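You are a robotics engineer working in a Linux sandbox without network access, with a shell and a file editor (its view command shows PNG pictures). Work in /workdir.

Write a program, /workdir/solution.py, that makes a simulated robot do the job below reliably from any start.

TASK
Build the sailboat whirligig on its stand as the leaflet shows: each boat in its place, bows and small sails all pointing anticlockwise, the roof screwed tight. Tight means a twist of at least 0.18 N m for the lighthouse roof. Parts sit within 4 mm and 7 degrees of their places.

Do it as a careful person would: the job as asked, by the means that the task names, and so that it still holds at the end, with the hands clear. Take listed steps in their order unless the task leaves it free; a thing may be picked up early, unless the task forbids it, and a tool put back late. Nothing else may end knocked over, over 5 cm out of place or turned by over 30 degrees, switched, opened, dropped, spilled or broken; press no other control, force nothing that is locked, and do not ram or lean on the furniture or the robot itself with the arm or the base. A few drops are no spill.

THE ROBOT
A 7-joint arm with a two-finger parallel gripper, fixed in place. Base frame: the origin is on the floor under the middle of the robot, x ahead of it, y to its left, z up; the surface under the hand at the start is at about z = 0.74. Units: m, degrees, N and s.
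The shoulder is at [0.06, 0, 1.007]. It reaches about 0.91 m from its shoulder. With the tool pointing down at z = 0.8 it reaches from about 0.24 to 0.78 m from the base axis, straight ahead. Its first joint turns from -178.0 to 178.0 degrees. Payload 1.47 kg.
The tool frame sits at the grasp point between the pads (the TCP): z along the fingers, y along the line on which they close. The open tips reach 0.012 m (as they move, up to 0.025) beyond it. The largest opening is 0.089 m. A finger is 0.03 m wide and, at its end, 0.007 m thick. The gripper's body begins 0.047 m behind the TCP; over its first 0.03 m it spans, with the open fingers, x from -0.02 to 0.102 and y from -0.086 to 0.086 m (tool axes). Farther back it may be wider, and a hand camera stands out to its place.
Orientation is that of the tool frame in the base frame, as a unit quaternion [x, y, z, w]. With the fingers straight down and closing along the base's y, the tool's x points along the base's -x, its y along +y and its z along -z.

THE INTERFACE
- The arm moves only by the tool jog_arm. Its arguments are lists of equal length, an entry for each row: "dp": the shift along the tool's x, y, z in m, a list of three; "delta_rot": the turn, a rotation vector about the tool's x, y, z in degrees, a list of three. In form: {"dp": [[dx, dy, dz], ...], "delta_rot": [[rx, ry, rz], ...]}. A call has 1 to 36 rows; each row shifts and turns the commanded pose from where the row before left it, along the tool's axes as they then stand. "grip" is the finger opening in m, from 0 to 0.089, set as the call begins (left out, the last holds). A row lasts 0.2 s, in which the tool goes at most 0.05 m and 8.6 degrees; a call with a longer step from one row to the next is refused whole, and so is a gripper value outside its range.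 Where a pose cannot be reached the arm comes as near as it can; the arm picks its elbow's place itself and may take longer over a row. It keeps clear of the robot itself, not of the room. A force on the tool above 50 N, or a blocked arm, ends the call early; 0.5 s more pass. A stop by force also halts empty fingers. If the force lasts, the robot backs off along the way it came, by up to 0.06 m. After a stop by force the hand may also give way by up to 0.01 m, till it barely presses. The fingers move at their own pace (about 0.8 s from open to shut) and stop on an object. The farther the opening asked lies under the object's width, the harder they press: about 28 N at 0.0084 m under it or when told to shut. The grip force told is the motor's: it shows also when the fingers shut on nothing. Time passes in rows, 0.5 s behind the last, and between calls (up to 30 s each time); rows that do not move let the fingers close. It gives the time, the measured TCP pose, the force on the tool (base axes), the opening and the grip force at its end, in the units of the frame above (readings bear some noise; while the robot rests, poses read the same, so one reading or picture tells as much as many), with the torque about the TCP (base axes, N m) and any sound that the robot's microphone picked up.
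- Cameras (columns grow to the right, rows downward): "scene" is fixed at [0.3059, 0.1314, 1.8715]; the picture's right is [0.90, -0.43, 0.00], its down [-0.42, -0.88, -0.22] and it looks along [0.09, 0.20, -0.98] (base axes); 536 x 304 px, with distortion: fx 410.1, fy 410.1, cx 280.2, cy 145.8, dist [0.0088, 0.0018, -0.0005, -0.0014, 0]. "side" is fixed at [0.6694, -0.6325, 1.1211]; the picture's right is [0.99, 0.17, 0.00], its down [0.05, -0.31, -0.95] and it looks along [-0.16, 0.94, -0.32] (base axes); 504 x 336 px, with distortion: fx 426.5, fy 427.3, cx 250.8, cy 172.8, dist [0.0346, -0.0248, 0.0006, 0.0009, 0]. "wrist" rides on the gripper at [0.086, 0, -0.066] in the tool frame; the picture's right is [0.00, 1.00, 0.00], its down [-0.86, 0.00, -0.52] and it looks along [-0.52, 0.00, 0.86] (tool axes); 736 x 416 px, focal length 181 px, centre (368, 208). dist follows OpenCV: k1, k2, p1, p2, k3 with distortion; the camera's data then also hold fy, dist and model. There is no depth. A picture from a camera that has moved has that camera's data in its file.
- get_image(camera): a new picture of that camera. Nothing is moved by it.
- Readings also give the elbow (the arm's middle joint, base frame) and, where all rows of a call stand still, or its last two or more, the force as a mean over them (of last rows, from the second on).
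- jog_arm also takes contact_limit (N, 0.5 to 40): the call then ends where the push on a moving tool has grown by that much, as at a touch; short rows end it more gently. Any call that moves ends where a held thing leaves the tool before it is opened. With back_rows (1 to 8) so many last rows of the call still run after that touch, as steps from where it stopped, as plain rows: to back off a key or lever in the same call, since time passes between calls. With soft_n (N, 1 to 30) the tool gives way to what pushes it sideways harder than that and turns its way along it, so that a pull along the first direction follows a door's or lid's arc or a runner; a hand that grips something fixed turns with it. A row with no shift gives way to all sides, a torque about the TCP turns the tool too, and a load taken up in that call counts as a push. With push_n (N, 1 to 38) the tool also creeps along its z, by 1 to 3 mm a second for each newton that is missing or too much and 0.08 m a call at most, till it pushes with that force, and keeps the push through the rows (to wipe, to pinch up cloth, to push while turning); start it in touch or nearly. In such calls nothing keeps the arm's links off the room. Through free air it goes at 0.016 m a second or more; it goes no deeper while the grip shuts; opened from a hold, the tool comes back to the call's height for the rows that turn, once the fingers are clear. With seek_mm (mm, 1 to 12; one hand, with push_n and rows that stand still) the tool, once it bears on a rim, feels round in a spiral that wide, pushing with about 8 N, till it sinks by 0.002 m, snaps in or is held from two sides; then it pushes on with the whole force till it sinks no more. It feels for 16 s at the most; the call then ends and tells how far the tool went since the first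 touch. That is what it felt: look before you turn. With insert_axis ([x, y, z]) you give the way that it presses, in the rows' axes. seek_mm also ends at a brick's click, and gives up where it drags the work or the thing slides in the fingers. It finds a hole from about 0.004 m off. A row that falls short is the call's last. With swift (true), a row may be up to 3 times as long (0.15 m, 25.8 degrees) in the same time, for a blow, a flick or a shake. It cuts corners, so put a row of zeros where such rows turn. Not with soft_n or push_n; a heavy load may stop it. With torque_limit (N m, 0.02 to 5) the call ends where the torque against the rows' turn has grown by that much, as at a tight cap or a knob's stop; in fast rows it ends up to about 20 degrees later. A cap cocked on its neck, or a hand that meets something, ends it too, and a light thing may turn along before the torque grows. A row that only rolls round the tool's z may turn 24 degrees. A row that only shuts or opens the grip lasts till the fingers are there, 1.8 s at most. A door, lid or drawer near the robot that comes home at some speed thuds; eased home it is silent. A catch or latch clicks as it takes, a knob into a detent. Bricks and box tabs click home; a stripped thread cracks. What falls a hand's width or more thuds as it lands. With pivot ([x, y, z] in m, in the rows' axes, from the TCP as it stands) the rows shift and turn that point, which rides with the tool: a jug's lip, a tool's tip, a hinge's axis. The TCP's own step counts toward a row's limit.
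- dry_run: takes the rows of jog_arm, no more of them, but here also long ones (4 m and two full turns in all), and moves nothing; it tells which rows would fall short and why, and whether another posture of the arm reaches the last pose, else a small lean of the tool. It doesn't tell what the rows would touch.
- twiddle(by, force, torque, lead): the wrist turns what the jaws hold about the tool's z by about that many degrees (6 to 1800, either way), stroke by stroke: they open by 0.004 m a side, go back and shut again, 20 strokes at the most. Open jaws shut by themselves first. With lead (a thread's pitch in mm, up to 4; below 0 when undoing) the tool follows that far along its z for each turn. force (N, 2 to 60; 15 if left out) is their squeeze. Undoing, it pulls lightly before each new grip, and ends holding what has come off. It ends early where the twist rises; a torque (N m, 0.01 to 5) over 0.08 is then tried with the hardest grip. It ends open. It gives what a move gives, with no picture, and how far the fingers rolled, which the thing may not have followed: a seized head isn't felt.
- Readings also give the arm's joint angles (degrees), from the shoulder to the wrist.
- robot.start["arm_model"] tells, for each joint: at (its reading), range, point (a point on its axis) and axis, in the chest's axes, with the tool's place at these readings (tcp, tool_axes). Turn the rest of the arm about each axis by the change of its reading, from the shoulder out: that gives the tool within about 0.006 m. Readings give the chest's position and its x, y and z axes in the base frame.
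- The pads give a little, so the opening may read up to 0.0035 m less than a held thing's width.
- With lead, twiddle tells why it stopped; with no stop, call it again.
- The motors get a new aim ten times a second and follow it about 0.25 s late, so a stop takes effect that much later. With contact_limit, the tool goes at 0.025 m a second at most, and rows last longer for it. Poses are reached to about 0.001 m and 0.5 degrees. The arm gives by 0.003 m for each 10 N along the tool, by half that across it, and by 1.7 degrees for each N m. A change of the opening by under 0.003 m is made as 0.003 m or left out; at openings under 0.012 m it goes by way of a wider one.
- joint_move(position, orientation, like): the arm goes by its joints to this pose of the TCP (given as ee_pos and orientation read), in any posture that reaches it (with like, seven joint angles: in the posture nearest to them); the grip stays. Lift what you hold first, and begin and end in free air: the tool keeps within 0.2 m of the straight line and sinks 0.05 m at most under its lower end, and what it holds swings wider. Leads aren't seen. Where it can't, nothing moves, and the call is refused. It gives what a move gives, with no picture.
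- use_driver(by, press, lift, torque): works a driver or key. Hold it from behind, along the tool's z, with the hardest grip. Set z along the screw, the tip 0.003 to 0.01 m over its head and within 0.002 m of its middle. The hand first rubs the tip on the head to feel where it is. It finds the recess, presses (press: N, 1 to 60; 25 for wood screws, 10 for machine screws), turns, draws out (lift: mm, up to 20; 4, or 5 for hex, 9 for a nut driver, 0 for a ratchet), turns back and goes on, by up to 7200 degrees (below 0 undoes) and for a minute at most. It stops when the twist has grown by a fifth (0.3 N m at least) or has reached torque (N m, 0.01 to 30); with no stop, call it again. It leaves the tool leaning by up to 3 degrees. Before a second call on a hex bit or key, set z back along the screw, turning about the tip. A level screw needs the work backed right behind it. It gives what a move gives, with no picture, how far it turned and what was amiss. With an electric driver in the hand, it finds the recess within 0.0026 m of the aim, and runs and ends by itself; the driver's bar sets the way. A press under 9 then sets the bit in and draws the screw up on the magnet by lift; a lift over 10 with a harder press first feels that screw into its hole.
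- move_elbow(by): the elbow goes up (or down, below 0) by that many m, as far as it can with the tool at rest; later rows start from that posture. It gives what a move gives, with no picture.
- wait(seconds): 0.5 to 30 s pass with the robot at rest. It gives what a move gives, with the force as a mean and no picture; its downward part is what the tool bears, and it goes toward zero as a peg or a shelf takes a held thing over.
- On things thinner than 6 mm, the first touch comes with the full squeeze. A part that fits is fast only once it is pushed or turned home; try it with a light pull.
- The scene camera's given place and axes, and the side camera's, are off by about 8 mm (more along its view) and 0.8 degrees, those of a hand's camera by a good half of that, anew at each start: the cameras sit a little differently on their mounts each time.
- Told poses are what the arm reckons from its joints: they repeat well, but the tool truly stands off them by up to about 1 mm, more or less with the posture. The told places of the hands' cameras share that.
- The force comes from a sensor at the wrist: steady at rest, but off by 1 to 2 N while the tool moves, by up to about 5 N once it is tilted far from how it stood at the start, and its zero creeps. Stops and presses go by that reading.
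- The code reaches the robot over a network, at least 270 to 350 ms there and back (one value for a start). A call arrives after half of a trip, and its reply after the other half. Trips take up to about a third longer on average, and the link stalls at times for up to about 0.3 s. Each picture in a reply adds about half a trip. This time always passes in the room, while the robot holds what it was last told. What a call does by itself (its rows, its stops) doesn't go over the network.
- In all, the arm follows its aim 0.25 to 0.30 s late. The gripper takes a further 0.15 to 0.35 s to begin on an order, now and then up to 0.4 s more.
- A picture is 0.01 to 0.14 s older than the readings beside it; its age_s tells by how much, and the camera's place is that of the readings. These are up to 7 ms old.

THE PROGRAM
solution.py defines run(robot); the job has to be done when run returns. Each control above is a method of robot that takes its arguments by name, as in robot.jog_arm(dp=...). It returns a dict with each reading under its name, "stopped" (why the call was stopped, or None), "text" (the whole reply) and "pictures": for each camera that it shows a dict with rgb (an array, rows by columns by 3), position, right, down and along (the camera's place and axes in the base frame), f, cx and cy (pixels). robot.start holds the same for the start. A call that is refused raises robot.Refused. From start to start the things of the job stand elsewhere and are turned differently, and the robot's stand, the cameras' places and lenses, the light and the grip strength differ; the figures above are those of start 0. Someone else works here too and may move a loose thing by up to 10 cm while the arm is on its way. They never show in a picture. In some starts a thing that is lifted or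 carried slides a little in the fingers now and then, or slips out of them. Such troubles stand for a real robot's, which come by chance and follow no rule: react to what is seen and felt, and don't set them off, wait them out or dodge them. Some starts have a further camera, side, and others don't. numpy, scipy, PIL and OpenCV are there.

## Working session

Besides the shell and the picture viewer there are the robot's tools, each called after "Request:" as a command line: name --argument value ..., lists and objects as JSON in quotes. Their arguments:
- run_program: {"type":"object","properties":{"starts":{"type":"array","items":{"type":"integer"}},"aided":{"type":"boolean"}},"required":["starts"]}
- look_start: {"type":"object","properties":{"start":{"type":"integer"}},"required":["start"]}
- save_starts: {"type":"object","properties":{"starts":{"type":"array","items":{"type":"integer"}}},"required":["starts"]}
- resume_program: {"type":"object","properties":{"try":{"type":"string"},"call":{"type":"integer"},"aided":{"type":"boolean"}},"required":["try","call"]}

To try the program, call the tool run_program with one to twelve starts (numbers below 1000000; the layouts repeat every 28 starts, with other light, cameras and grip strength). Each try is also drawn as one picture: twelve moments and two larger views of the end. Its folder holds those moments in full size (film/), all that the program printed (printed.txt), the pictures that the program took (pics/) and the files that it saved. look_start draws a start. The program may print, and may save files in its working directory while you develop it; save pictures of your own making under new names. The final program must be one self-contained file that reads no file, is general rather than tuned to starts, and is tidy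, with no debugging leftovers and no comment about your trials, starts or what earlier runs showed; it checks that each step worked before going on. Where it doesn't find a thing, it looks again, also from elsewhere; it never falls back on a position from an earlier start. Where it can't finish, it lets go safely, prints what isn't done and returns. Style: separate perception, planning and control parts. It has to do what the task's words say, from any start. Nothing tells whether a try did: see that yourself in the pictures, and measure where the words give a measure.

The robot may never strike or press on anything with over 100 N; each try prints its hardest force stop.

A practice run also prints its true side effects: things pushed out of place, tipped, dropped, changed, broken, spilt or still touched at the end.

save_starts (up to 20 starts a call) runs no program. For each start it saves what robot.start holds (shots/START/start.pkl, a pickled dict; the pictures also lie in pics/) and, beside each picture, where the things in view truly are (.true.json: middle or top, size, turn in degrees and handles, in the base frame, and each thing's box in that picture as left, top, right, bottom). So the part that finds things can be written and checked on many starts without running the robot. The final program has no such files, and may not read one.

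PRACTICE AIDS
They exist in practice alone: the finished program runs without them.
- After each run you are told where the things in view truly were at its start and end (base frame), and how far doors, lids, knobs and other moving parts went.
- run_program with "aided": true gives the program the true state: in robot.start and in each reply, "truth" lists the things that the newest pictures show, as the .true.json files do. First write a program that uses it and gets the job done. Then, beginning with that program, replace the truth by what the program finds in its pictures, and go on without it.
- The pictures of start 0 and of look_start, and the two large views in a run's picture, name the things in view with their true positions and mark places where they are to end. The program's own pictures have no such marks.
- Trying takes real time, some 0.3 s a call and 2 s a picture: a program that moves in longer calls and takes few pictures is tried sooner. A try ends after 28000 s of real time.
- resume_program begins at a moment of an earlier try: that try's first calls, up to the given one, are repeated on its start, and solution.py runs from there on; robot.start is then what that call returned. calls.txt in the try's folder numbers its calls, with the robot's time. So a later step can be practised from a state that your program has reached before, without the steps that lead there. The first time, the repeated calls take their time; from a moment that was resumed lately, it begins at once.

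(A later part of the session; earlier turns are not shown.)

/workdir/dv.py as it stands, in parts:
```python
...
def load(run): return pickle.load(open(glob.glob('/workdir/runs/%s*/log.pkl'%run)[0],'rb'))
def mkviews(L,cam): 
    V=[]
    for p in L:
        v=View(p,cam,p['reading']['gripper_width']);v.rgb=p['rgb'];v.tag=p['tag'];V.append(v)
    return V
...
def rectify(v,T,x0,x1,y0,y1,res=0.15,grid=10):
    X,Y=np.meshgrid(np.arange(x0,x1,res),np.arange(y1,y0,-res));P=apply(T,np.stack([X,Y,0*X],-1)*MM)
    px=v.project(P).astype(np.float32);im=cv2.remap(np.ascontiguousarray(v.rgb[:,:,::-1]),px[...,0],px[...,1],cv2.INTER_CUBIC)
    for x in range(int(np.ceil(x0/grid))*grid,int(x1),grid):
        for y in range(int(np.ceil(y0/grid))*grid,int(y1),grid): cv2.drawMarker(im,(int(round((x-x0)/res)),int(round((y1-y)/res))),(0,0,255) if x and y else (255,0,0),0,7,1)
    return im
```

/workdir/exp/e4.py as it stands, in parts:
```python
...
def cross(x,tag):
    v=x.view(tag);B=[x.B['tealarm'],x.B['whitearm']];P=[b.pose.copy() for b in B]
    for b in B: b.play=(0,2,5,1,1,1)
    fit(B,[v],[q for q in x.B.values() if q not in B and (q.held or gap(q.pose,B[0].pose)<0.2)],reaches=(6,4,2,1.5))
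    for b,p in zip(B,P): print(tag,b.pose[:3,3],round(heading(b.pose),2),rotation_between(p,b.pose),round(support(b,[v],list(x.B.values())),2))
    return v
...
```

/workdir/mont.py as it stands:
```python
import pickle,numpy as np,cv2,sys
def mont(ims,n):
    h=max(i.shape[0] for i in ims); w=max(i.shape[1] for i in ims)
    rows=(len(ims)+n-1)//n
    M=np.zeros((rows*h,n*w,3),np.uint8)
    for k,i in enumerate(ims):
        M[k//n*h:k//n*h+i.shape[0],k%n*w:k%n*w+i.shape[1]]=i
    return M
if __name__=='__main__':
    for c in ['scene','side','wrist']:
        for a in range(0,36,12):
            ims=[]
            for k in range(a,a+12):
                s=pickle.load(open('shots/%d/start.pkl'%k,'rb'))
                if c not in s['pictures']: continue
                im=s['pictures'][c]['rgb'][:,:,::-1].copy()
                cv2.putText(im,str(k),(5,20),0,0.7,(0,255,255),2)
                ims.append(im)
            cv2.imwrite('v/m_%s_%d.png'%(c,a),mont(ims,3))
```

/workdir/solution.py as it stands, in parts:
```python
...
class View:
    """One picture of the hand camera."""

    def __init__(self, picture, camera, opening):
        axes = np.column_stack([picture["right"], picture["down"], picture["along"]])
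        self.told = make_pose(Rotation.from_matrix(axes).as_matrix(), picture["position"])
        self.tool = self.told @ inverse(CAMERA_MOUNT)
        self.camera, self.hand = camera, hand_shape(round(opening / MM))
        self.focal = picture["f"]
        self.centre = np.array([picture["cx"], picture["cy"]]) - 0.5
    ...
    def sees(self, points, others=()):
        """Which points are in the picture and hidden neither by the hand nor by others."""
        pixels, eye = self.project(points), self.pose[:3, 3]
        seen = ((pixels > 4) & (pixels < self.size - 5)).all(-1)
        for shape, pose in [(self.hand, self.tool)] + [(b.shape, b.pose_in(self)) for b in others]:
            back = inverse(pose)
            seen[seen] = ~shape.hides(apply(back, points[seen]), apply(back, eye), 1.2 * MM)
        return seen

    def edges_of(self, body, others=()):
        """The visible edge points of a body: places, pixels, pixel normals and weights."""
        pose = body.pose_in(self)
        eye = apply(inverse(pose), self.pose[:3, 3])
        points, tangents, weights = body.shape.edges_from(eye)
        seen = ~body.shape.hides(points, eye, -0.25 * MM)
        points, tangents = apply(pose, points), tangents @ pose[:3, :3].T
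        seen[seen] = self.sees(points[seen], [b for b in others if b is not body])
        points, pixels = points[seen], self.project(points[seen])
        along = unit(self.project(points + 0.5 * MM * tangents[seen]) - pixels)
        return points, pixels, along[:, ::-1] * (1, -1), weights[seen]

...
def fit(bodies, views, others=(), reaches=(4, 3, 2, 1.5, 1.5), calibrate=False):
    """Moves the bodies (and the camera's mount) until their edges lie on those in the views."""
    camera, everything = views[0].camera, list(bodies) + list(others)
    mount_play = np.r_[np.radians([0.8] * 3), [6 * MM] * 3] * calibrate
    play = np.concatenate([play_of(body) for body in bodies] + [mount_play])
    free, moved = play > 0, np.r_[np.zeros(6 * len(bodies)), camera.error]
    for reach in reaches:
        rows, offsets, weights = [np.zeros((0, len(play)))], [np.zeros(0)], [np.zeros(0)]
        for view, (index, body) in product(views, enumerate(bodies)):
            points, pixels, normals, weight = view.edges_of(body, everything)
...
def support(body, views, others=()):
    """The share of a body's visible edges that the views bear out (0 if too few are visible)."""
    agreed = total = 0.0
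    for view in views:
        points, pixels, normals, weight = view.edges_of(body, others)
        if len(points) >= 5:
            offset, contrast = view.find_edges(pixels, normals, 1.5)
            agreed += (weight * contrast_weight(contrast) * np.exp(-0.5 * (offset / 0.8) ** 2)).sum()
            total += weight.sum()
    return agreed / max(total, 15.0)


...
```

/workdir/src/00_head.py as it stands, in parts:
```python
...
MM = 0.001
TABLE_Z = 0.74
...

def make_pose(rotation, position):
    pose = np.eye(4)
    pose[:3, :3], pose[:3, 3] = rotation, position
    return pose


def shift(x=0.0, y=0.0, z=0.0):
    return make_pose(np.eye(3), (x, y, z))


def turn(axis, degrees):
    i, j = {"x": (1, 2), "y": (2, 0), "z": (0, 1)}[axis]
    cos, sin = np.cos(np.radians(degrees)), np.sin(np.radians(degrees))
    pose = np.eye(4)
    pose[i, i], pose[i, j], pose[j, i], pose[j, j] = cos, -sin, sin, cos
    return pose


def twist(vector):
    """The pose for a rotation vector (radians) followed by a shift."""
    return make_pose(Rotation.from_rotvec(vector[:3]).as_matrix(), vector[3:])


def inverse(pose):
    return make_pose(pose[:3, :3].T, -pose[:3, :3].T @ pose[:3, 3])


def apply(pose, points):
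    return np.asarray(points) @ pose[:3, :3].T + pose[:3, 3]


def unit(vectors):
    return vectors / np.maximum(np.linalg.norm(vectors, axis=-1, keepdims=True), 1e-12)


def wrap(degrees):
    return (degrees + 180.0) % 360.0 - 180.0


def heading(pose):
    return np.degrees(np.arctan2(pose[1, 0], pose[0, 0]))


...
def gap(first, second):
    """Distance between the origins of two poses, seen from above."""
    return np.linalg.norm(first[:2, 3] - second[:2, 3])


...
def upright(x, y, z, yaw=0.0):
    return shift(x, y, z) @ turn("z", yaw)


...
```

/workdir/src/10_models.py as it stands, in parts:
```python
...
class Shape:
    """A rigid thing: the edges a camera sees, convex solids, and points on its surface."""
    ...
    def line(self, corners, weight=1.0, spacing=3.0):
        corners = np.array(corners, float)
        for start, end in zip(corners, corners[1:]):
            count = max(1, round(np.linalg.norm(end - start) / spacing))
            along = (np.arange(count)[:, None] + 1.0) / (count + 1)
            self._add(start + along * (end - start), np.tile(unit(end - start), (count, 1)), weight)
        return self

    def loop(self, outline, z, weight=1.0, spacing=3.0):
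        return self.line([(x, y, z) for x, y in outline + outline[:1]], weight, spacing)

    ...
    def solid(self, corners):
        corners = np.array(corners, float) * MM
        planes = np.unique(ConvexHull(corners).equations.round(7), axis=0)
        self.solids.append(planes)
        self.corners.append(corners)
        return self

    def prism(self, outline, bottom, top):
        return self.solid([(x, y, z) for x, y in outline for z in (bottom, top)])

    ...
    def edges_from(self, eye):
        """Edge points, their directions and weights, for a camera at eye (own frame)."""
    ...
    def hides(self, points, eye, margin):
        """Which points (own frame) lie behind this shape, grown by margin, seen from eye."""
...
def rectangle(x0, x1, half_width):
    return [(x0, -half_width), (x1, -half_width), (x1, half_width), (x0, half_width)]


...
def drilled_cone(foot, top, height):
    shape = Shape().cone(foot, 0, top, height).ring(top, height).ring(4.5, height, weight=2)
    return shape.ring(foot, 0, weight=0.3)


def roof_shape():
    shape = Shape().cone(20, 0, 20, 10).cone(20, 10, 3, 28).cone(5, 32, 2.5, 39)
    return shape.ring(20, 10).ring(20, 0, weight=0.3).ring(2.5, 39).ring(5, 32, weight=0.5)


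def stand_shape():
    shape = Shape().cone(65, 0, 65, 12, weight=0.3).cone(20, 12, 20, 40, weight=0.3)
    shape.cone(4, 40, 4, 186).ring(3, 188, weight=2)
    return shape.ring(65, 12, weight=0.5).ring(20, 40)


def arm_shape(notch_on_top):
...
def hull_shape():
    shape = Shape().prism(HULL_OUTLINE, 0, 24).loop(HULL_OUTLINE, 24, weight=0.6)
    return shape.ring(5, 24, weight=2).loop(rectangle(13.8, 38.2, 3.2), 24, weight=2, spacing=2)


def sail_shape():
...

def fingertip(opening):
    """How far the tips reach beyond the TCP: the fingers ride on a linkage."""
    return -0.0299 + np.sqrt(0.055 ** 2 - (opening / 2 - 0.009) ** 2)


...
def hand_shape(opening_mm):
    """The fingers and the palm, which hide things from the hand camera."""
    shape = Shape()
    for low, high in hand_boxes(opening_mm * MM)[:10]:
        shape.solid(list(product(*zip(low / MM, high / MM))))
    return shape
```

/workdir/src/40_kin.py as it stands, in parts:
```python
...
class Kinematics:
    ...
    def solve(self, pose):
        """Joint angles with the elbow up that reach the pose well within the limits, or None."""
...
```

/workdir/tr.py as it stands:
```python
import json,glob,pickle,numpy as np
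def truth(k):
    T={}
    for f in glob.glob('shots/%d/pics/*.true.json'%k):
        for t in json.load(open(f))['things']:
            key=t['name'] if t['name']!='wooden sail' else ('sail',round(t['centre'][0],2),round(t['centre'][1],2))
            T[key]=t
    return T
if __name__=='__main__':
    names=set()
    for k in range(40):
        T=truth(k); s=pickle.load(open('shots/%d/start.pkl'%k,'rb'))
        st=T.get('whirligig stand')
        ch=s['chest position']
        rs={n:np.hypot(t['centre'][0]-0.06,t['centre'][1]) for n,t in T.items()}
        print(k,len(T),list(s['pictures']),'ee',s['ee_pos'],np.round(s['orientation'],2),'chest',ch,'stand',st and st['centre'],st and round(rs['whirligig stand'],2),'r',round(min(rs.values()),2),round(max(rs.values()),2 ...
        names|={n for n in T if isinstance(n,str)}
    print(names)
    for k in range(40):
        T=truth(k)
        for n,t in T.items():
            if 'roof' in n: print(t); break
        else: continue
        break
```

```bash
cd /workdir && python3 - <<'EOF'
s=open('src/10_models.py').read()
s=s.replace('''def fingertip(opening):''','''def rack_shape():
    outline = rectangle(-130, 130, 25)
    return Shape().prism(outline, 0, 20).loop(outline, 20, spacing=5)


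def leaflet_shape():
    face = [(0, -210, 2), (0, 210, 2), (150, 210, 265), (150, -210, 265)]
    shape = Shape().solid(face + [(x, y, 0) for x in (0, 190) for y in (-210, 210)])
    return shape.line(face + face[:1], spacing=10)


def fingertip(opening):''')
open('src/10_models.py','w').write(s)
EOF
cat > src/15_kinds.py <<'EOF'


@dataclass(frozen=True, eq=False)
class Kind:
    """A sort of thing. symmetry is the turn about its z axis that leaves it alike (0: any)."""
    name: str
    shape: Shape
    colour: str
    symmetry: float = 360


STAND = Kind("stand", stand_shape(), "black", 0)
BRASS_DISC = Kind("brass disc", drilled_cone(28, 28, 8), "brass", 0)
TEAL_ARM = Kind("teal arm", arm_shape(True), "teal", 180)
WHITE_ARM = Kind("white arm", arm_shape(False), "white", 180)
WHITE_TOWER = Kind("white tower piece", drilled_cone(26, 22, 45), "white", 0)
BLACK_TOWER = Kind("black tower piece", drilled_cone(22, 17, 35), "black", 0)
GALLERY = Kind("gallery disc", drilled_cone(27, 27, 9), "sea green", 0)
LANTERN = Kind("lantern bead", drilled_cone(15, 15, 22), "yellow", 0)
ROOF = Kind("roof", roof_shape(), "red", 0)
HULLS = [Kind(colour + " hull", hull_shape(), colour) for colour in ("red", "blue", "orange", "green")]
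SAIL = Kind("sail", sail_shape(), "canvas")
RACK = Kind("rack", rack_shape(), "wood", 180)
LEAFLET = Kind("leaflet", leaflet_shape(), "white")

RACK_SLOTS = [shift(x * MM, 0, 6 * MM) @ turn("z", 90) for x in (-105, -35, 35, 105)]
EOF
cat > src/20_fit.py <<'EOF'


# ======================================================================================
# Perception
# ======================================================================================

CAMERA_MOUNT = shift(0.0865, 0, -0.067) @ turn("y", -31.16) @ turn("z", 90)

# How far a fit may turn a body (degrees) and shift it (mm) about and along x, y and z.
ON_TABLE = (0, 0, 5, 8, 8, 0)

# Ranges of hue (degrees), saturation and brightness, with the table taken as grey 1.
COLOURS = {
    "table": (None, (-1, 0.11), (0.55, 1.5)),
    "white": (None, (-1, 0.2), (1.5, 9)),
    "canvas": (None, (-1, 0.4), (1.4, 9)),
    "black": (None, (-1, 2), (-1, 0.66)),
    "red": ((-12, 16), (0.3, 2), (0.5, 9)),
    "orange": ((20, 45), (0.28, 2), (1.0, 9)),
    "wood": ((18, 45), (0.15, 0.6), (1.0, 9)),
    "brass": ((24, 56), (0.14, 2), (0.7, 9)),
    "yellow": ((35, 62), (0.16, 2), (0.9, 9)),
    "green": ((95, 128), (0.13, 2), (0.6, 9)),
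    "sea green": ((127, 160), (0.11, 2), (0.6, 9)),
    "teal": ((163, 198), (0.18, 2), (0.6, 9)),
    "blue": ((205, 236), (0.25, 2), (0.6, 9)),
}


@dataclass(eq=False)
class Body:
    """A thing and its pose; while it is held, the pose is given in the tool frame."""
    kind: Kind
    pose: np.ndarray
    held: bool = False

    @property
    def shape(self):
        return self.kind.shape

    @property
    def middle(self):
        return apply(self.pose, self.shape.middle)

    def pose_in(self, view):
        return view.tool @ self.pose if self.held else self.pose


class HandCamera:
    """How the camera truly sits, relative to its told pose, and how it shows the table's grey."""

    def __init__(self):
        self.error = np.zeros(6)
        self.grey = np.full(3, 110, np.float32)


def within(values, limits, softness):
    return np.clip(0.5 + np.minimum(values - limits[0], limits[1] - values) / softness, 0, 1)


class View:
    """One picture of the hand camera."""

    def __init__(self, picture, camera, opening):
        axes = np.column_stack([picture["right"], picture["down"], picture["along"]])
        self.told = make_pose(Rotation.from_matrix(axes).as_matrix(), picture["position"])
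        self.tool = self.told @ inverse(CAMERA_MOUNT)
        self.camera, self.hand = camera, hand_shape(round(opening / MM))
        self.focal = picture["f"]
        self.centre = np.array([picture["cx"], picture["cy"]]) - 0.5
        self.image = cv2.GaussianBlur(np.asarray(picture["rgb"], np.float32), (0, 0), 0.6)
        self.size = np.array(self.image.shape[1::-1])

    @property
    def pose(self):
        return self.told @ twist(self.camera.error)

    def project(self, points):
        local = apply(inverse(self.pose), points)
        return self.centre + self.focal * local[..., :2] / np.maximum(local[..., 2:], 1e-3)

    def sample(self, pixels, image):
        return cv2.remap(image, np.asarray(pixels, np.float32), None, cv2.INTER_LINEAR)

    def likeness(self, colour):
        """For each pixel, how well it matches one of the COLOURS, from 0 to 1."""
        hues, saturations, brightnesses = COLOURS[colour]
        hue, saturation, brightness = cv2.split(cv2.cvtColor(self.image / self.camera.grey, cv2.COLOR_RGB2HSV))
        match = within(saturation, saturations, 0.08) * within(brightness, brightnesses, 0.25)
        return match * within((hue + 60) % 360 - 60, hues, 8) if hues else match

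    def silhouette(self, shape, pose, grow=0):
        """The pixels that a shape covers, grown (or shrunk) by some pixels."""
        mask = np.zeros(self.image.shape[:2], np.uint8)
        for corners in shape.corners:
            if apply(inverse(self.pose) @ pose, corners)[:, 2].max() > 0.02:
                pixels = np.clip(self.project(apply(pose, corners)), -5e4, 5e4)
                cv2.fillConvexPoly(mask, cv2.convexHull((8 * pixels).round().astype(np.int32)), 1, shift=3)
        kernel = np.ones((2 * abs(grow) + 1,) * 2, np.uint8)
        return (cv2.dilate if grow > 0 else cv2.erode)(mask, kernel) > 0

    def free_of(self, others):
        """The pixels that show neither the hand nor any of the others."""
        covered = self.silhouette(self.hand, self.tool, 3)
        for body in others:
            covered |= self.silhouette(body.shape, body.pose_in(self), 1)
        return ~covered

    def sees(self, points, others=()):
        """Which points are in the picture and hidden neither by the hand nor by others."""
        pixels, eye = self.project(points), self.pose[:3, 3]
        seen = ((pixels > 4) & (pixels < self.size - 5)).all(-1)
        for shape, pose in [(self.hand, self.tool)] + [(b.shape, b.pose_in(self)) for b in others]:
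            back = inverse(pose)
            seen[seen] = ~shape.hides(apply(back, points[seen]), apply(back, eye), 1.2 * MM)
        return seen

    def edges_of(self, body, others=()):
        """The visible edge points of a body: places, pixels, pixel normals and weights."""
        pose = body.pose_in(self)
        eye = apply(inverse(pose), self.pose[:3, 3])
        points, tangents, weights = body.shape.edges_from(eye)
        seen = ~body.shape.hides(points, eye, -0.25 * MM)
        points, tangents = apply(pose, points), tangents @ pose[:3, :3].T
        seen[seen] = self.sees(points[seen], [b for b in others if b is not body])
        points, pixels = points[seen], self.project(points[seen])
        along = unit(self.project(points + 0.5 * MM * tangents[seen]) - pixels)
        return points, pixels, along[:, ::-1] * (1, -1), weights[seen]

    def find_edges(self, pixels, normals, reach):
        """For each pixel, the offset along its normal to the likeliest edge, and how distinct that is."""
        steps = np.arange(-reach - 2.0, reach + 2.01, 0.5)
        profile = self.sample(pixels[:, None] + steps[:, None] * normals[:, None], self.image)
        slope = np.linalg.norm(profile[:, 2:] - profile[:, :-2], axis=2)
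        before, middle, after = slope[:, :-2], slope[:, 1:-1], slope[:, 2:]
        merit = np.sqrt(middle) * np.exp(-0.5 * (steps[2:-2] / (0.6 * reach)) ** 2)
        merit *= (middle >= before) & (middle > after)
        pick = np.arange(len(pixels)), merit.argmax(1)
        bend = np.minimum(before[pick] - 2 * middle[pick] + after[pick], -1e-6)
        offset = steps[2:-2][pick[1]] + np.clip(0.25 * (before[pick] - after[pick]) / bend, -0.5, 0.5)
        return offset, np.clip((middle[pick] - 2.0) / 10.0, 0.0, 1.0) * (merit[pick] > 0)


def fit(bodies, views, others=(), play=ON_TABLE, reaches=(4, 3, 2, 1.5, 1.5), calibrate=False):
    """Moves the bodies (and the camera's mount) until their edges lie on those in the views."""
    camera, everything = views[0].camera, list(bodies) + [b for b in others if b not in bodies]
    play = np.tile(np.r_[np.radians(play[:3]), np.array(play[3:]) * MM], len(bodies))
    play = np.r_[play, np.r_[np.radians([0.8] * 3), [6 * MM] * 3] * calibrate]
    free, moved = play > 0, np.r_[np.zeros(6 * len(bodies)), camera.error]
    for reach in reaches:
        rows, offsets, weights = [np.zeros((0, len(play)))], [np.zeros(0)], [np.zeros(0)]
        for view, (index, body) in product(views, enumerate(bodies)):
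            points, pixels, normals, weight = view.edges_of(body, everything)
            if len(points) < 5:
                continue
            offset, distinct = view.find_edges(pixels, normals, reach)
            local = apply(inverse(view.pose), points)
            pull = np.c_[normals, -(normals * local[:, :2]).sum(1) / local[:, 2]] * view.focal / local[:, 2:]
            frame = (view.tool if body.held else np.eye(4)) @ shift(*body.middle)
            own_pull = pull @ view.pose[:3, :3].T @ frame[:3, :3]
            row = np.zeros((len(points), len(play)))
            row[:, 6 * index:6 * index + 6] = np.c_[np.cross(apply(inverse(frame), points), own_pull), own_pull]
            row[:, -6:] = -np.c_[np.cross(local, pull), pull]
            rows.append(row)
            offsets.append(offset)
            weights.append(weight * distinct)
        rows, offsets, weights = np.vstack(rows)[:, free], np.concatenate(offsets), np.concatenate(weights)
        step, stiffness = np.zeros(len(play)), 1 / play[free] ** 2
        for scale in (0.6, 0.4, 0.3, 0.3):
            trust = weights / (1 + ((offsets - rows @ step[free]) / (scale * reach)) ** 2) ** 2
            step[free] = np.linalg.solve(rows.T * trust @ rows + np.diag(stiffness),
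                                         rows.T @ (trust * offsets) - stiffness * moved[free])
        moved += step
        camera.error = moved[-6:].copy()
        for index, body in enumerate(bodies):
            body.pose = about(body.middle, twist(step[6 * index:6 * index + 6])) @ body.pose


def support(body, views, others=()):
    """The share of a body's visible edges that the views bear out (0 if too few are visible)."""
    agreed = total = 0.0
    for view in views:
        points, pixels, normals, weight = view.edges_of(body, others)
        if len(points) >= 5:
            offset, distinct = view.find_edges(pixels, normals, 1.5)
            agreed += (weight * distinct * np.exp(-0.5 * (offset / 0.8) ** 2)).sum()
            total += weight.sum()
    return agreed / max(total, 15.0)
EOF
python3 - <<'EOF'
s=open('/workdir/src/00_head.py').read()
s=s.replace('''def apply(pose, points):''','''def about(point, motion):
    """A motion carried out about a point instead of the origin."""
    return shift(*point) @ motion @ shift(*-np.asarray(point))


def apply(pose, points):''')
open('/workdir/src/00_head.py','w').write(s)
EOF
cat > src/30_find.py <<'EOF'


class Map:
    """A square of the table seen from above, pieced together from several views."""

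    def __init__(self, views, others, centre, half_side, cell=3 * MM):
        self.cell = cell
        steps = np.arange(-half_side, half_side, cell)
        self.places = np.stack(np.meshgrid(centre[0] + steps, centre[1] + steps), -1)
        self.views = [(view, view.free_of(others).astype(np.float32)) for view in views]

    def blend(self, height, layers_of):
        """Lays image layers onto the plane at a height; steep, near views count most."""
        points = np.dstack([self.places, np.full(self.places.shape[:2], TABLE_Z + height)])
        total = 0.0
        for view, free in self.views:
            rays = view.pose[:3, 3] - points
            weight = rays[..., 2] ** 6 / np.einsum("ijk,ijk->ij", rays, rays) ** 4
            stack = np.dstack([layers_of(view), np.ones_like(free)]) * free[..., None]
            total = total + view.sample(view.project(points), stack) * weight[..., None].astype(np.float32)
        return total[..., :-1] / (total[..., -1:] + 1e-3), total[..., -1] / (total[..., -1] + 1e-3)

    def footprint(self, shape, pose):
        """A shape's outline from above and a band round it, each as weights that sum to 1."""
        half = int((shape.extent + 0.02) / self.cell)
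        inside = np.zeros((2 * half + 1,) * 2, np.uint8)
        for corners in shape.corners:
            cells = half + (apply(pose, corners) - apply(pose, shape.middle))[:, :2] / self.cell
            cv2.fillConvexPoly(inside, cv2.convexHull((8 * cells).round().astype(np.int32)), 1, shift=3)
        away = cv2.distanceTransform(1 - inside, cv2.DIST_L2, 3) * self.cell
        band = (away > 3.5 * MM) & (away < 13 * MM)
        return np.float32(inside / inside.sum()), np.float32(band / band.sum())

    def matches(self, kind, rest, count):
        """The best places for a thing in a rest pose: its colour within, the table round it."""
        base = max(kind.shape.corners, key=lambda corners: np.ptp(apply(rest, corners)[:, :2], axis=0).prod())
        height = 0.7 * apply(rest, base)[:, 2].max() if kind is not LEAFLET else 0.0
        layers, _ = self.blend(height, lambda view: np.dstack([view.likeness(kind.colour), view.likeness("table")]))
        own, round_it = layers[..., 0], 0.5 * layers[..., 1] - 0.7 * layers[..., 0]
        span = kind.symmetry if abs(rest[2, 2]) > 0.99 else 360
        yaws = np.arange(0, span, np.clip(0.6 / kind.shape.extent, 4, 15)) if span else [0.0]
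        best, best_yaw = np.full(own.shape, -1.0), np.zeros(own.shape)
        for yaw in yaws:
            inside, band = self.footprint(kind.shape, turn("z", yaw) @ rest)
            score = cv2.filter2D(own, -1, inside, borderType=cv2.BORDER_CONSTANT) - 0.5
            score += cv2.filter2D(round_it, -1, band, borderType=cv2.BORDER_CONSTANT)
            best_yaw[score > best], best = yaw, np.maximum(score, best)
        for _ in range(count):
            index = np.unravel_index(best.argmax(), best.shape)
            pose = shift(z=TABLE_Z) @ turn("z", best_yaw[index]) @ rest
            yield best[index], shift(*self.places[index] - apply(pose, kind.shape.middle)[:2]) @ pose
            best[np.linalg.norm(self.places - self.places[index], axis=2) < 0.03] = -1


def nearest_views(views, body, count=3):
    """The views that show most of a body's edges from closest by."""
    def merit(view):
        return len(view.edges_of(body)[0]) / np.linalg.norm(view.pose[:3, 3] - body.middle) ** 2
    return sorted(views, key=merit, reverse=True)[:count]


def search(kind, views, others, centre, half_side):
    """Looks for a thing on the table round a point; gives the best match, or None."""
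    area, found = Map(views, others, centre, half_side), []
    for score, pose in area.matches(kind, np.eye(4), 3):
        for yaw in (0, 180) if kind.symmetry == 360 else (0,):
            body = Body(kind, about(apply(pose, kind.shape.middle), turn("z", yaw)) @ pose)
            close = nearest_views(views, body)
            fit([body], close, others)
            found.append((score + support(body, close, others), score, body))
    found.sort(key=lambda item: -item[0])
    return found
EOF
cat > det.py <<'EOF'
from dv import *
import tr,time,sys
def runs(): return sorted(glob.glob('/workdir/runs/01[56]_*'))
NAMES={'whirligig stand':STAND,'brass bearing disc':BRASS_DISC,'teal cross arm':TEAL_ARM,'white cross arm':WHITE_ARM,'white tower piece':WHITE_TOWER,'black tower piece':BLACK_TOWER,'gallery disc':GALLERY,'lantern bead':LANTERN}
for h in HULLS: NAMES[h.colour+' boat hull']=h
def truthbodies(k):
    B={}
    for n,t in tr.truth(k).items():
        c=t['centre'];nm=t['name']
        if nm=='wooden sail': B['sail%d'%sum('sail' in str(q) for q in B if isinstance(q,str))]=Body(SAIL,upright(c[0],c[1],0.746,t['yaw'])@shift(0.012))
        elif nm in NAMES: B[NAMES[nm]]=Body(NAMES[nm],upright(c[0],c[1],0.74,t['yaw'])@shift(-0.0115 if 'hull' in nm else 0))
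    return B
def grey_of(V):
    m=Map(V,[],(0.5,0.05),0.45,0.006);c,seen=m.blend(0,lambda v:v.image);c=np.log(c[seen>0.9]+1)
    g=np.median(c,0)
    for it in range(10):
        d=c-g;w=np.exp(-0.5*((d.mean(1)/0.2)**2+(d.std(1)/0.03)**2));g=w@c/w.sum()
    return np.exp(g).astype(np.float32)
if __name__=='__main__':
  for d in runs():
    k=int(d.split('start')[1]);L=pickle.load(open(d+'/log.pkl','rb'));cam=HandCamera();V=mkviews(L,cam);B=truthbodies(k)
    t0=time.time();cam.grey=grey_of(V);print(k,cam.grey);F=[]
    for kind in [LEAFLET,STAND,RACK,TEAL_ARM,WHITE_ARM]+HULLS+[BRASS_DISC,GALLERY,WHITE_TOWER,BLACK_TOWER,ROOF,LANTERN]:
        f=search(kind,V,F,(0.45,0.05),0.8);b=f[0][2];F.append(b)
        nxt=[q for q in f if gap(q[2].pose,b.pose)>0.06][:1]
        e='%.1fmm %.0f'%(gap(b.pose,B[kind].pose)*1000,wrap(heading(b.pose)-heading(B[kind].pose))*(kind.symmetry>0)) if kind in B else str(b.pose[:2,3].round(3))+' %.0f'%heading(b.pose)
        print(' %s %.2f/%.2f'%(kind.name[:9],f[0][1],f[0][0]-f[0][1]),'(%.2f/%.2f)'%(nxt[0][1],nxt[0][0]-nxt[0][1]) if nxt else '',e,end=';')
    print(' T',round(time.time()-t0))
EOF
time python3 det.py
```

```text
22 [113.2529 112.1609 100.808 ]
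 leaflet 0.18/0.43 (0.19/0.25) [-0.104  0.544] -135; stand 0.84/0.75 (0.27/0.20) 6.8mm -0; rack 0.29/0.55 (0.40/0.29) [0.143 0.65 ] 31; teal arm 0.81/0.78  8.0mm -1; white arm 0.76/0.76  7.7mm -0; red hull 0.74/0.87  7.7mm 0; blue hull 0.78/0.76  8.0mm 0; orange hu 0.72/0.82  7.0mm -1; green hul 0.70/0.78  7.9mm -0; brass dis 0.86/0.74 (0.46/0.38) 7.5mm -0; gallery d 0.84/0.78  7.7mm 0; white tow 0.74/0.81 (0.20/0.21) 7.4mm -0; black tow 0.33/0.39 (0.28/0.34) 27.5mm -0; roof 0.80/0.75 (0.02/0.19) [0.871 0.13 ] 0; lantern b 0.64/0.76 (0.06/0.30) 7.8mm -0; T 32
0 [100.7741 120.0262 139.4054]
 leaflet 0.12/0.25 (0.16/0.14) [0.719 0.604] -124; stand 0.83/0.66 (0.33/0.15) 4.0mm -0; rack 0.55/0.38  [0.267 0.573] 50; teal arm 0.64/0.69  4.2mm -180; white arm 0.15/0.21 (0.12/0.21) 355.8mm 0; red hull 0.59/0.70 (0.41/0.30) 4.5mm 1; blue hull 0.66/0.63  4.8mm 3; orange hu 0.64/0.70  4.4mm -2; green hul 0.74/0.85  5.1mm -1; brass dis 0.84/0.70 (0.55/0.51) 3.9mm -0; gallery d 0.86/0.81  5.1mm 0; white tow 0.25/0.25 (0.18/0.22) 639.6mm 0; black tow 0.53/0.61 (0.35/0.27) 4.2mm -0; roof 0.84/0.65 (0.01/0.13) [0.554 0.341] 0; lantern b 0.70/0.71 (-0.00/0.06) 4.6mm -0; T 33
11 [126.2409 126.7931 122.685 ]
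 leaflet 0.20/0.18 (0.20/0.13) [-0.347  0.641] 0; stand 0.78/0.71 (0.41/0.13) 4.3mm 0; rack 0.33/0.60 (0.26/0.23) [0.15  0.561] 42; teal arm 0.70/0.81  4.3mm -0; white arm 0.84/0.65  5.0mm -180; red hull 0.71/0.73 (0.40/0.28) 4.6mm -1; blue hull 0.69/0.64  5.2mm -0; orange hu 0.54/0.68  4.7mm 0; green hul 0.66/0.73  5.2mm -0; brass dis 0.66/0.76 (0.44/0.41) 5.2mm 0; gallery d 0.81/0.71  5.0mm 0; white tow 0.79/0.64 (0.26/0.34) 5.0mm -0; black tow 0.28/0.73 (0.27/0.25) 5.4mm -0; roof 0.86/0.71 (0.00/0.06) [0.52  0.184] -0; lantern b 0.61/0.76 (0.02/0.42) 4.8mm 0; T 25
14 [122.1099 124.2716 119.4104]
 leaflet 0.14/0.28 (0.14/0.22) [0.485 0.476] -88; stand 0.71/0.81 (0.32/0.31) 4.0mm -0; rack 0.24/0.25 (0.25/0.22) [ 0.488 -0.195] 1; teal arm 0.83/0.89  4.7mm -180; white arm 0.25/0.14 (0.25/0.11) 762.9mm 90; red hull 0.77/0.84  4.9mm -0; blue hull 0.79/0.89  5.2mm -0; orange hu 0.07/0.30  155.2mm 126; green hul 0.84/0.87  3.7mm -0; brass dis 0.39/0.48 (0.19/0.61) 411.0mm -0; gallery d 0.86/0.86  4.5mm 0; white tow 0.73/0.82 (0.21/0.52) 5.1mm 0; black tow 0.34/0.39 (0.31/0.31) 778.7mm 0; roof 0.89/0.83 (0.00/0.15) [ 0.534 -0.283] -0; lantern b 0.11/0.23 (-0.00/0.10) 405.6mm 0; T 22
2 [124.1402 134.9534 144.5475]
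 leaflet 0.09/0.49 (0.09/0.22) [0.711 0.056] -4; stand 0.81/0.66 (0.33/0.20) 1.2mm -0; rack 0.40/0.46 (0.27/0.19) [0.53  0.279] 15; teal arm 0.83/0.82  1.0mm -0; white arm 0.82/0.69  2.2mm -0; red hull 0.87/0.90  1.3mm 0; blue hull 0.77/0.77  1.9mm 1; orange hu 0.73/0.77  2.1mm 1; green hul 0.85/0.85  1.2mm 0; brass dis 0.84/0.75 (0.51/0.29) 1.4mm -0; gallery d 0.87/0.79  1.9mm 0; white tow 0.71/0.65 (0.24/0.31) 1.4mm 0; black tow 0.36/0.32 (0.30/0.19) 981.2mm -0; roof 0.91/0.87 (0.01/0.18) [ 0.434 -0.042] 0; lantern b 0.83/0.77 (0.00/0.13) 0.5mm -0; T 26
20 [110.1746 113.4614 103.1954]
 leaflet 0.26/0.56 (0.20/0.42) [0.684 0.466] 48; stand 0.73/0.65 (0.42/0.16) 9.1mm 0; rack 0.25/0.53 (0.21/0.21) [0.237 0.579] 54; teal arm 0.66/0.70  9.4mm -179; white arm 0.80/0.70  10.0mm -180; red hull 0.63/0.79  10.6mm 1; blue hull 0.74/0.80  9.6mm 0; orange hu 0.66/0.75 (0.37/0.31) 11.1mm -0; green hul 0.59/0.69  10.8mm -0; brass dis 0.81/0.67 (0.50/0.34) 13.0mm -0; gallery d 0.80/0.61  11.0mm 0; white tow 0.70/0.62 (0.31/0.35) 10.6mm -0; black tow 0.54/0.62 (0.39/0.29) 10.7mm -0; roof 0.77/0.61 (0.01/0.18) [0.662 0.294] 0; lantern b 0.68/0.68 (0.02/0.34) 12.4mm 0; T 26
9 [125.918  135.7332 139.0496]
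 leaflet 0.29/0.22 (0.26/0.23) [ 0.128 -0.585] 128; stand 0.72/0.72 (0.50/0.22) 2.2mm 0; rack 0.31/0.61 (0.22/0.23) [0.107 0.693] 63; teal arm 0.60/0.63  1.9mm 0; white arm 0.61/0.68 (0.47/0.36) 1.6mm 0; red hull 0.57/0.67 (0.38/0.34) 3.3mm -0; blue hull 0.64/0.65  3.1mm 0; orange hu 0.64/0.61  2.1mm 0; green hul 0.61/0.70  2.1mm 0; brass dis 0.57/0.64 (0.40/0.39) 3.8mm 0; gallery d 0.77/0.67  3.6mm -0; white tow 0.76/0.53 (0.19/0.24) 1.4mm 0; black tow 0.57/0.58 (0.27/0.27) 2.3mm 0; roof 0.76/0.69 (0.00/0.15) [0.549 0.348] -0; lantern b 0.65/0.61 (0.04/0.28) 2.0mm -0; T 24
real	3m9.100s
user	3m10.188s
sys	0m5.674s
```

```bash
cd /workdir && cat > t2.py <<'EOF'
from det import *
ims=[]
for d in [runs()[i] for i in (1,3,4)]:
    L=pickle.load(open(d+'/log.pkl','rb'));cam=HandCamera();V=mkviews(L,cam);cam.grey=grey_of(V)
    m=Map(V,[],(0.5,0.15),0.65,0.003)
    c,_=m.blend(0.014,lambda v:v.image/cam.grey*110);ims.append(c.clip(0,255).astype(np.uint8)[...,::-1])
    c,_=m.blend(0.014,lambda v:np.dstack([v.likeness('black'),v.likeness('table')*0.6,v.likeness('wood')]));ims.append((c*255).astype(np.uint8))
    c,_=m.blend(0.0,lambda v:np.dstack([v.likeness('white'),v.likeness('table')*0.6,v.likeness('canvas')]));ims.append((c*255).astype(np.uint8))
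cv2.imwrite('v/a.png',mont(ims,3))
EOF
python3 t2.py
```

```text
(no output)
```

View /workdir/v/a.png

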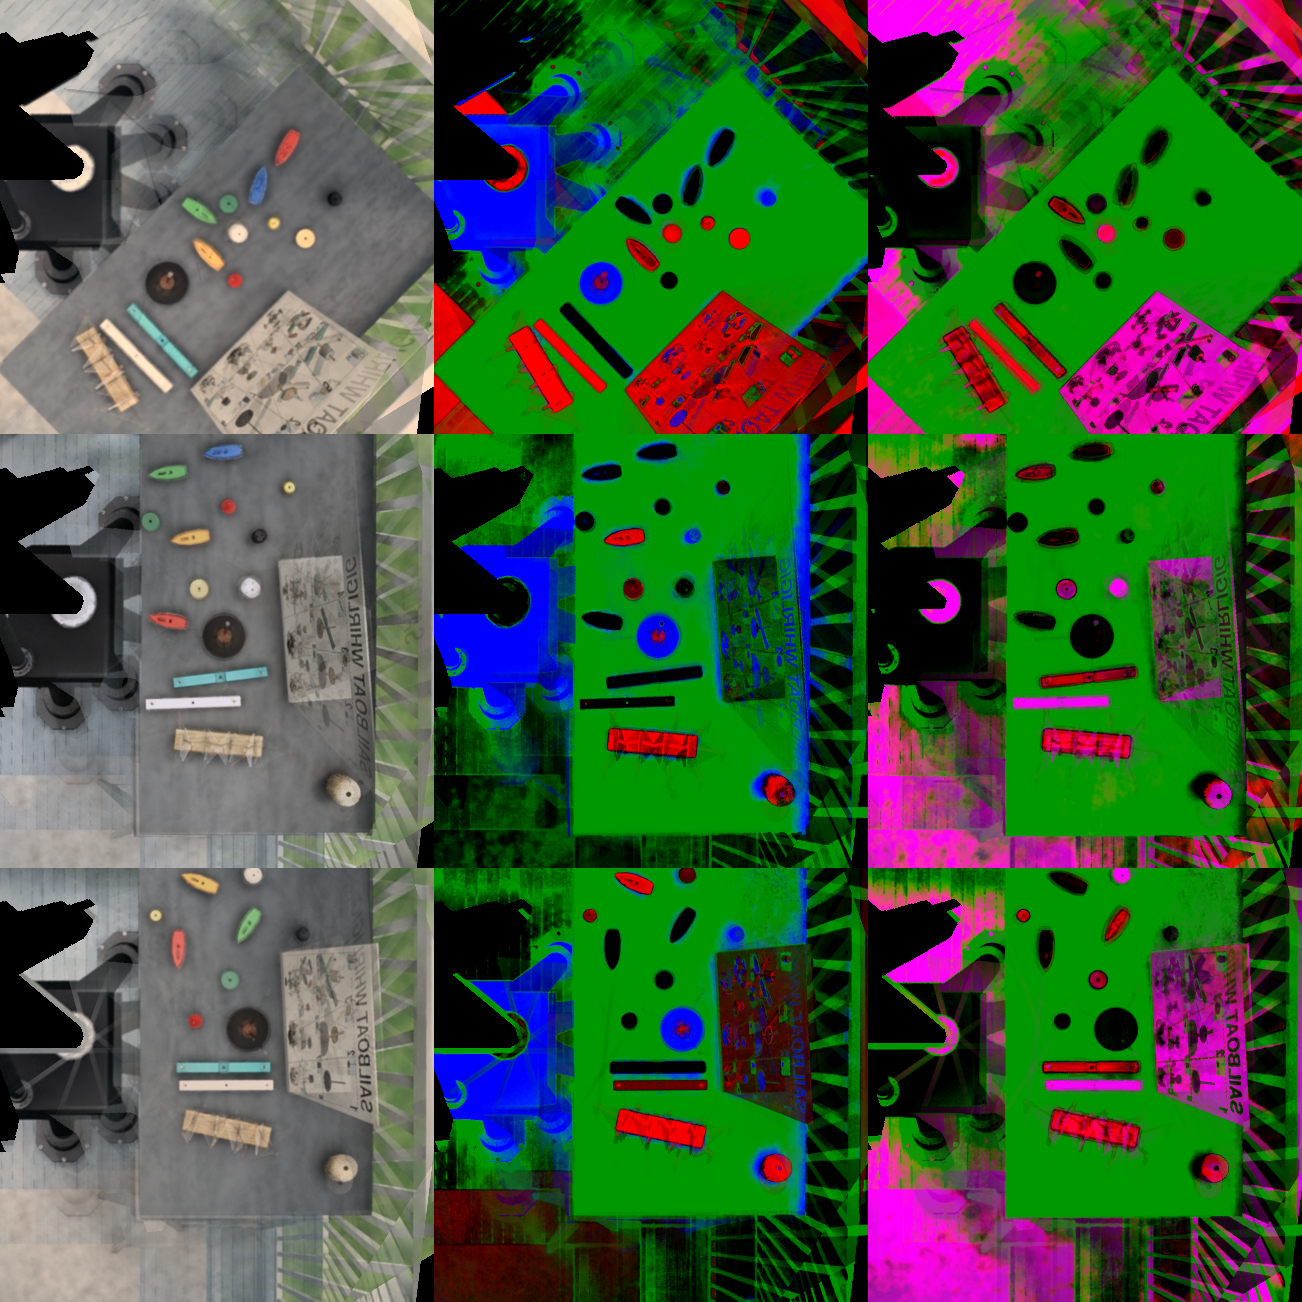

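```bash
cd /workdir && python3 - <<'EOF'
from dv import *
L=load('012');cam=HandCamera();cam.error=np.r_[np.radians([-0.093,-0.1477,-0.0497]),np.array([3.5714,-3.9883,2.3004])*MM]
V=mkviews(L,cam)
T=upright(0.499,0.378,0.76,-20)@shift(0,-0.012)
cv2.imwrite('v/a.png',np.vstack([rectify(V[i],T,-150,150,-50,50,res=0.25) for i in (2,4)]))
EOF
```

```text
(no output)
```

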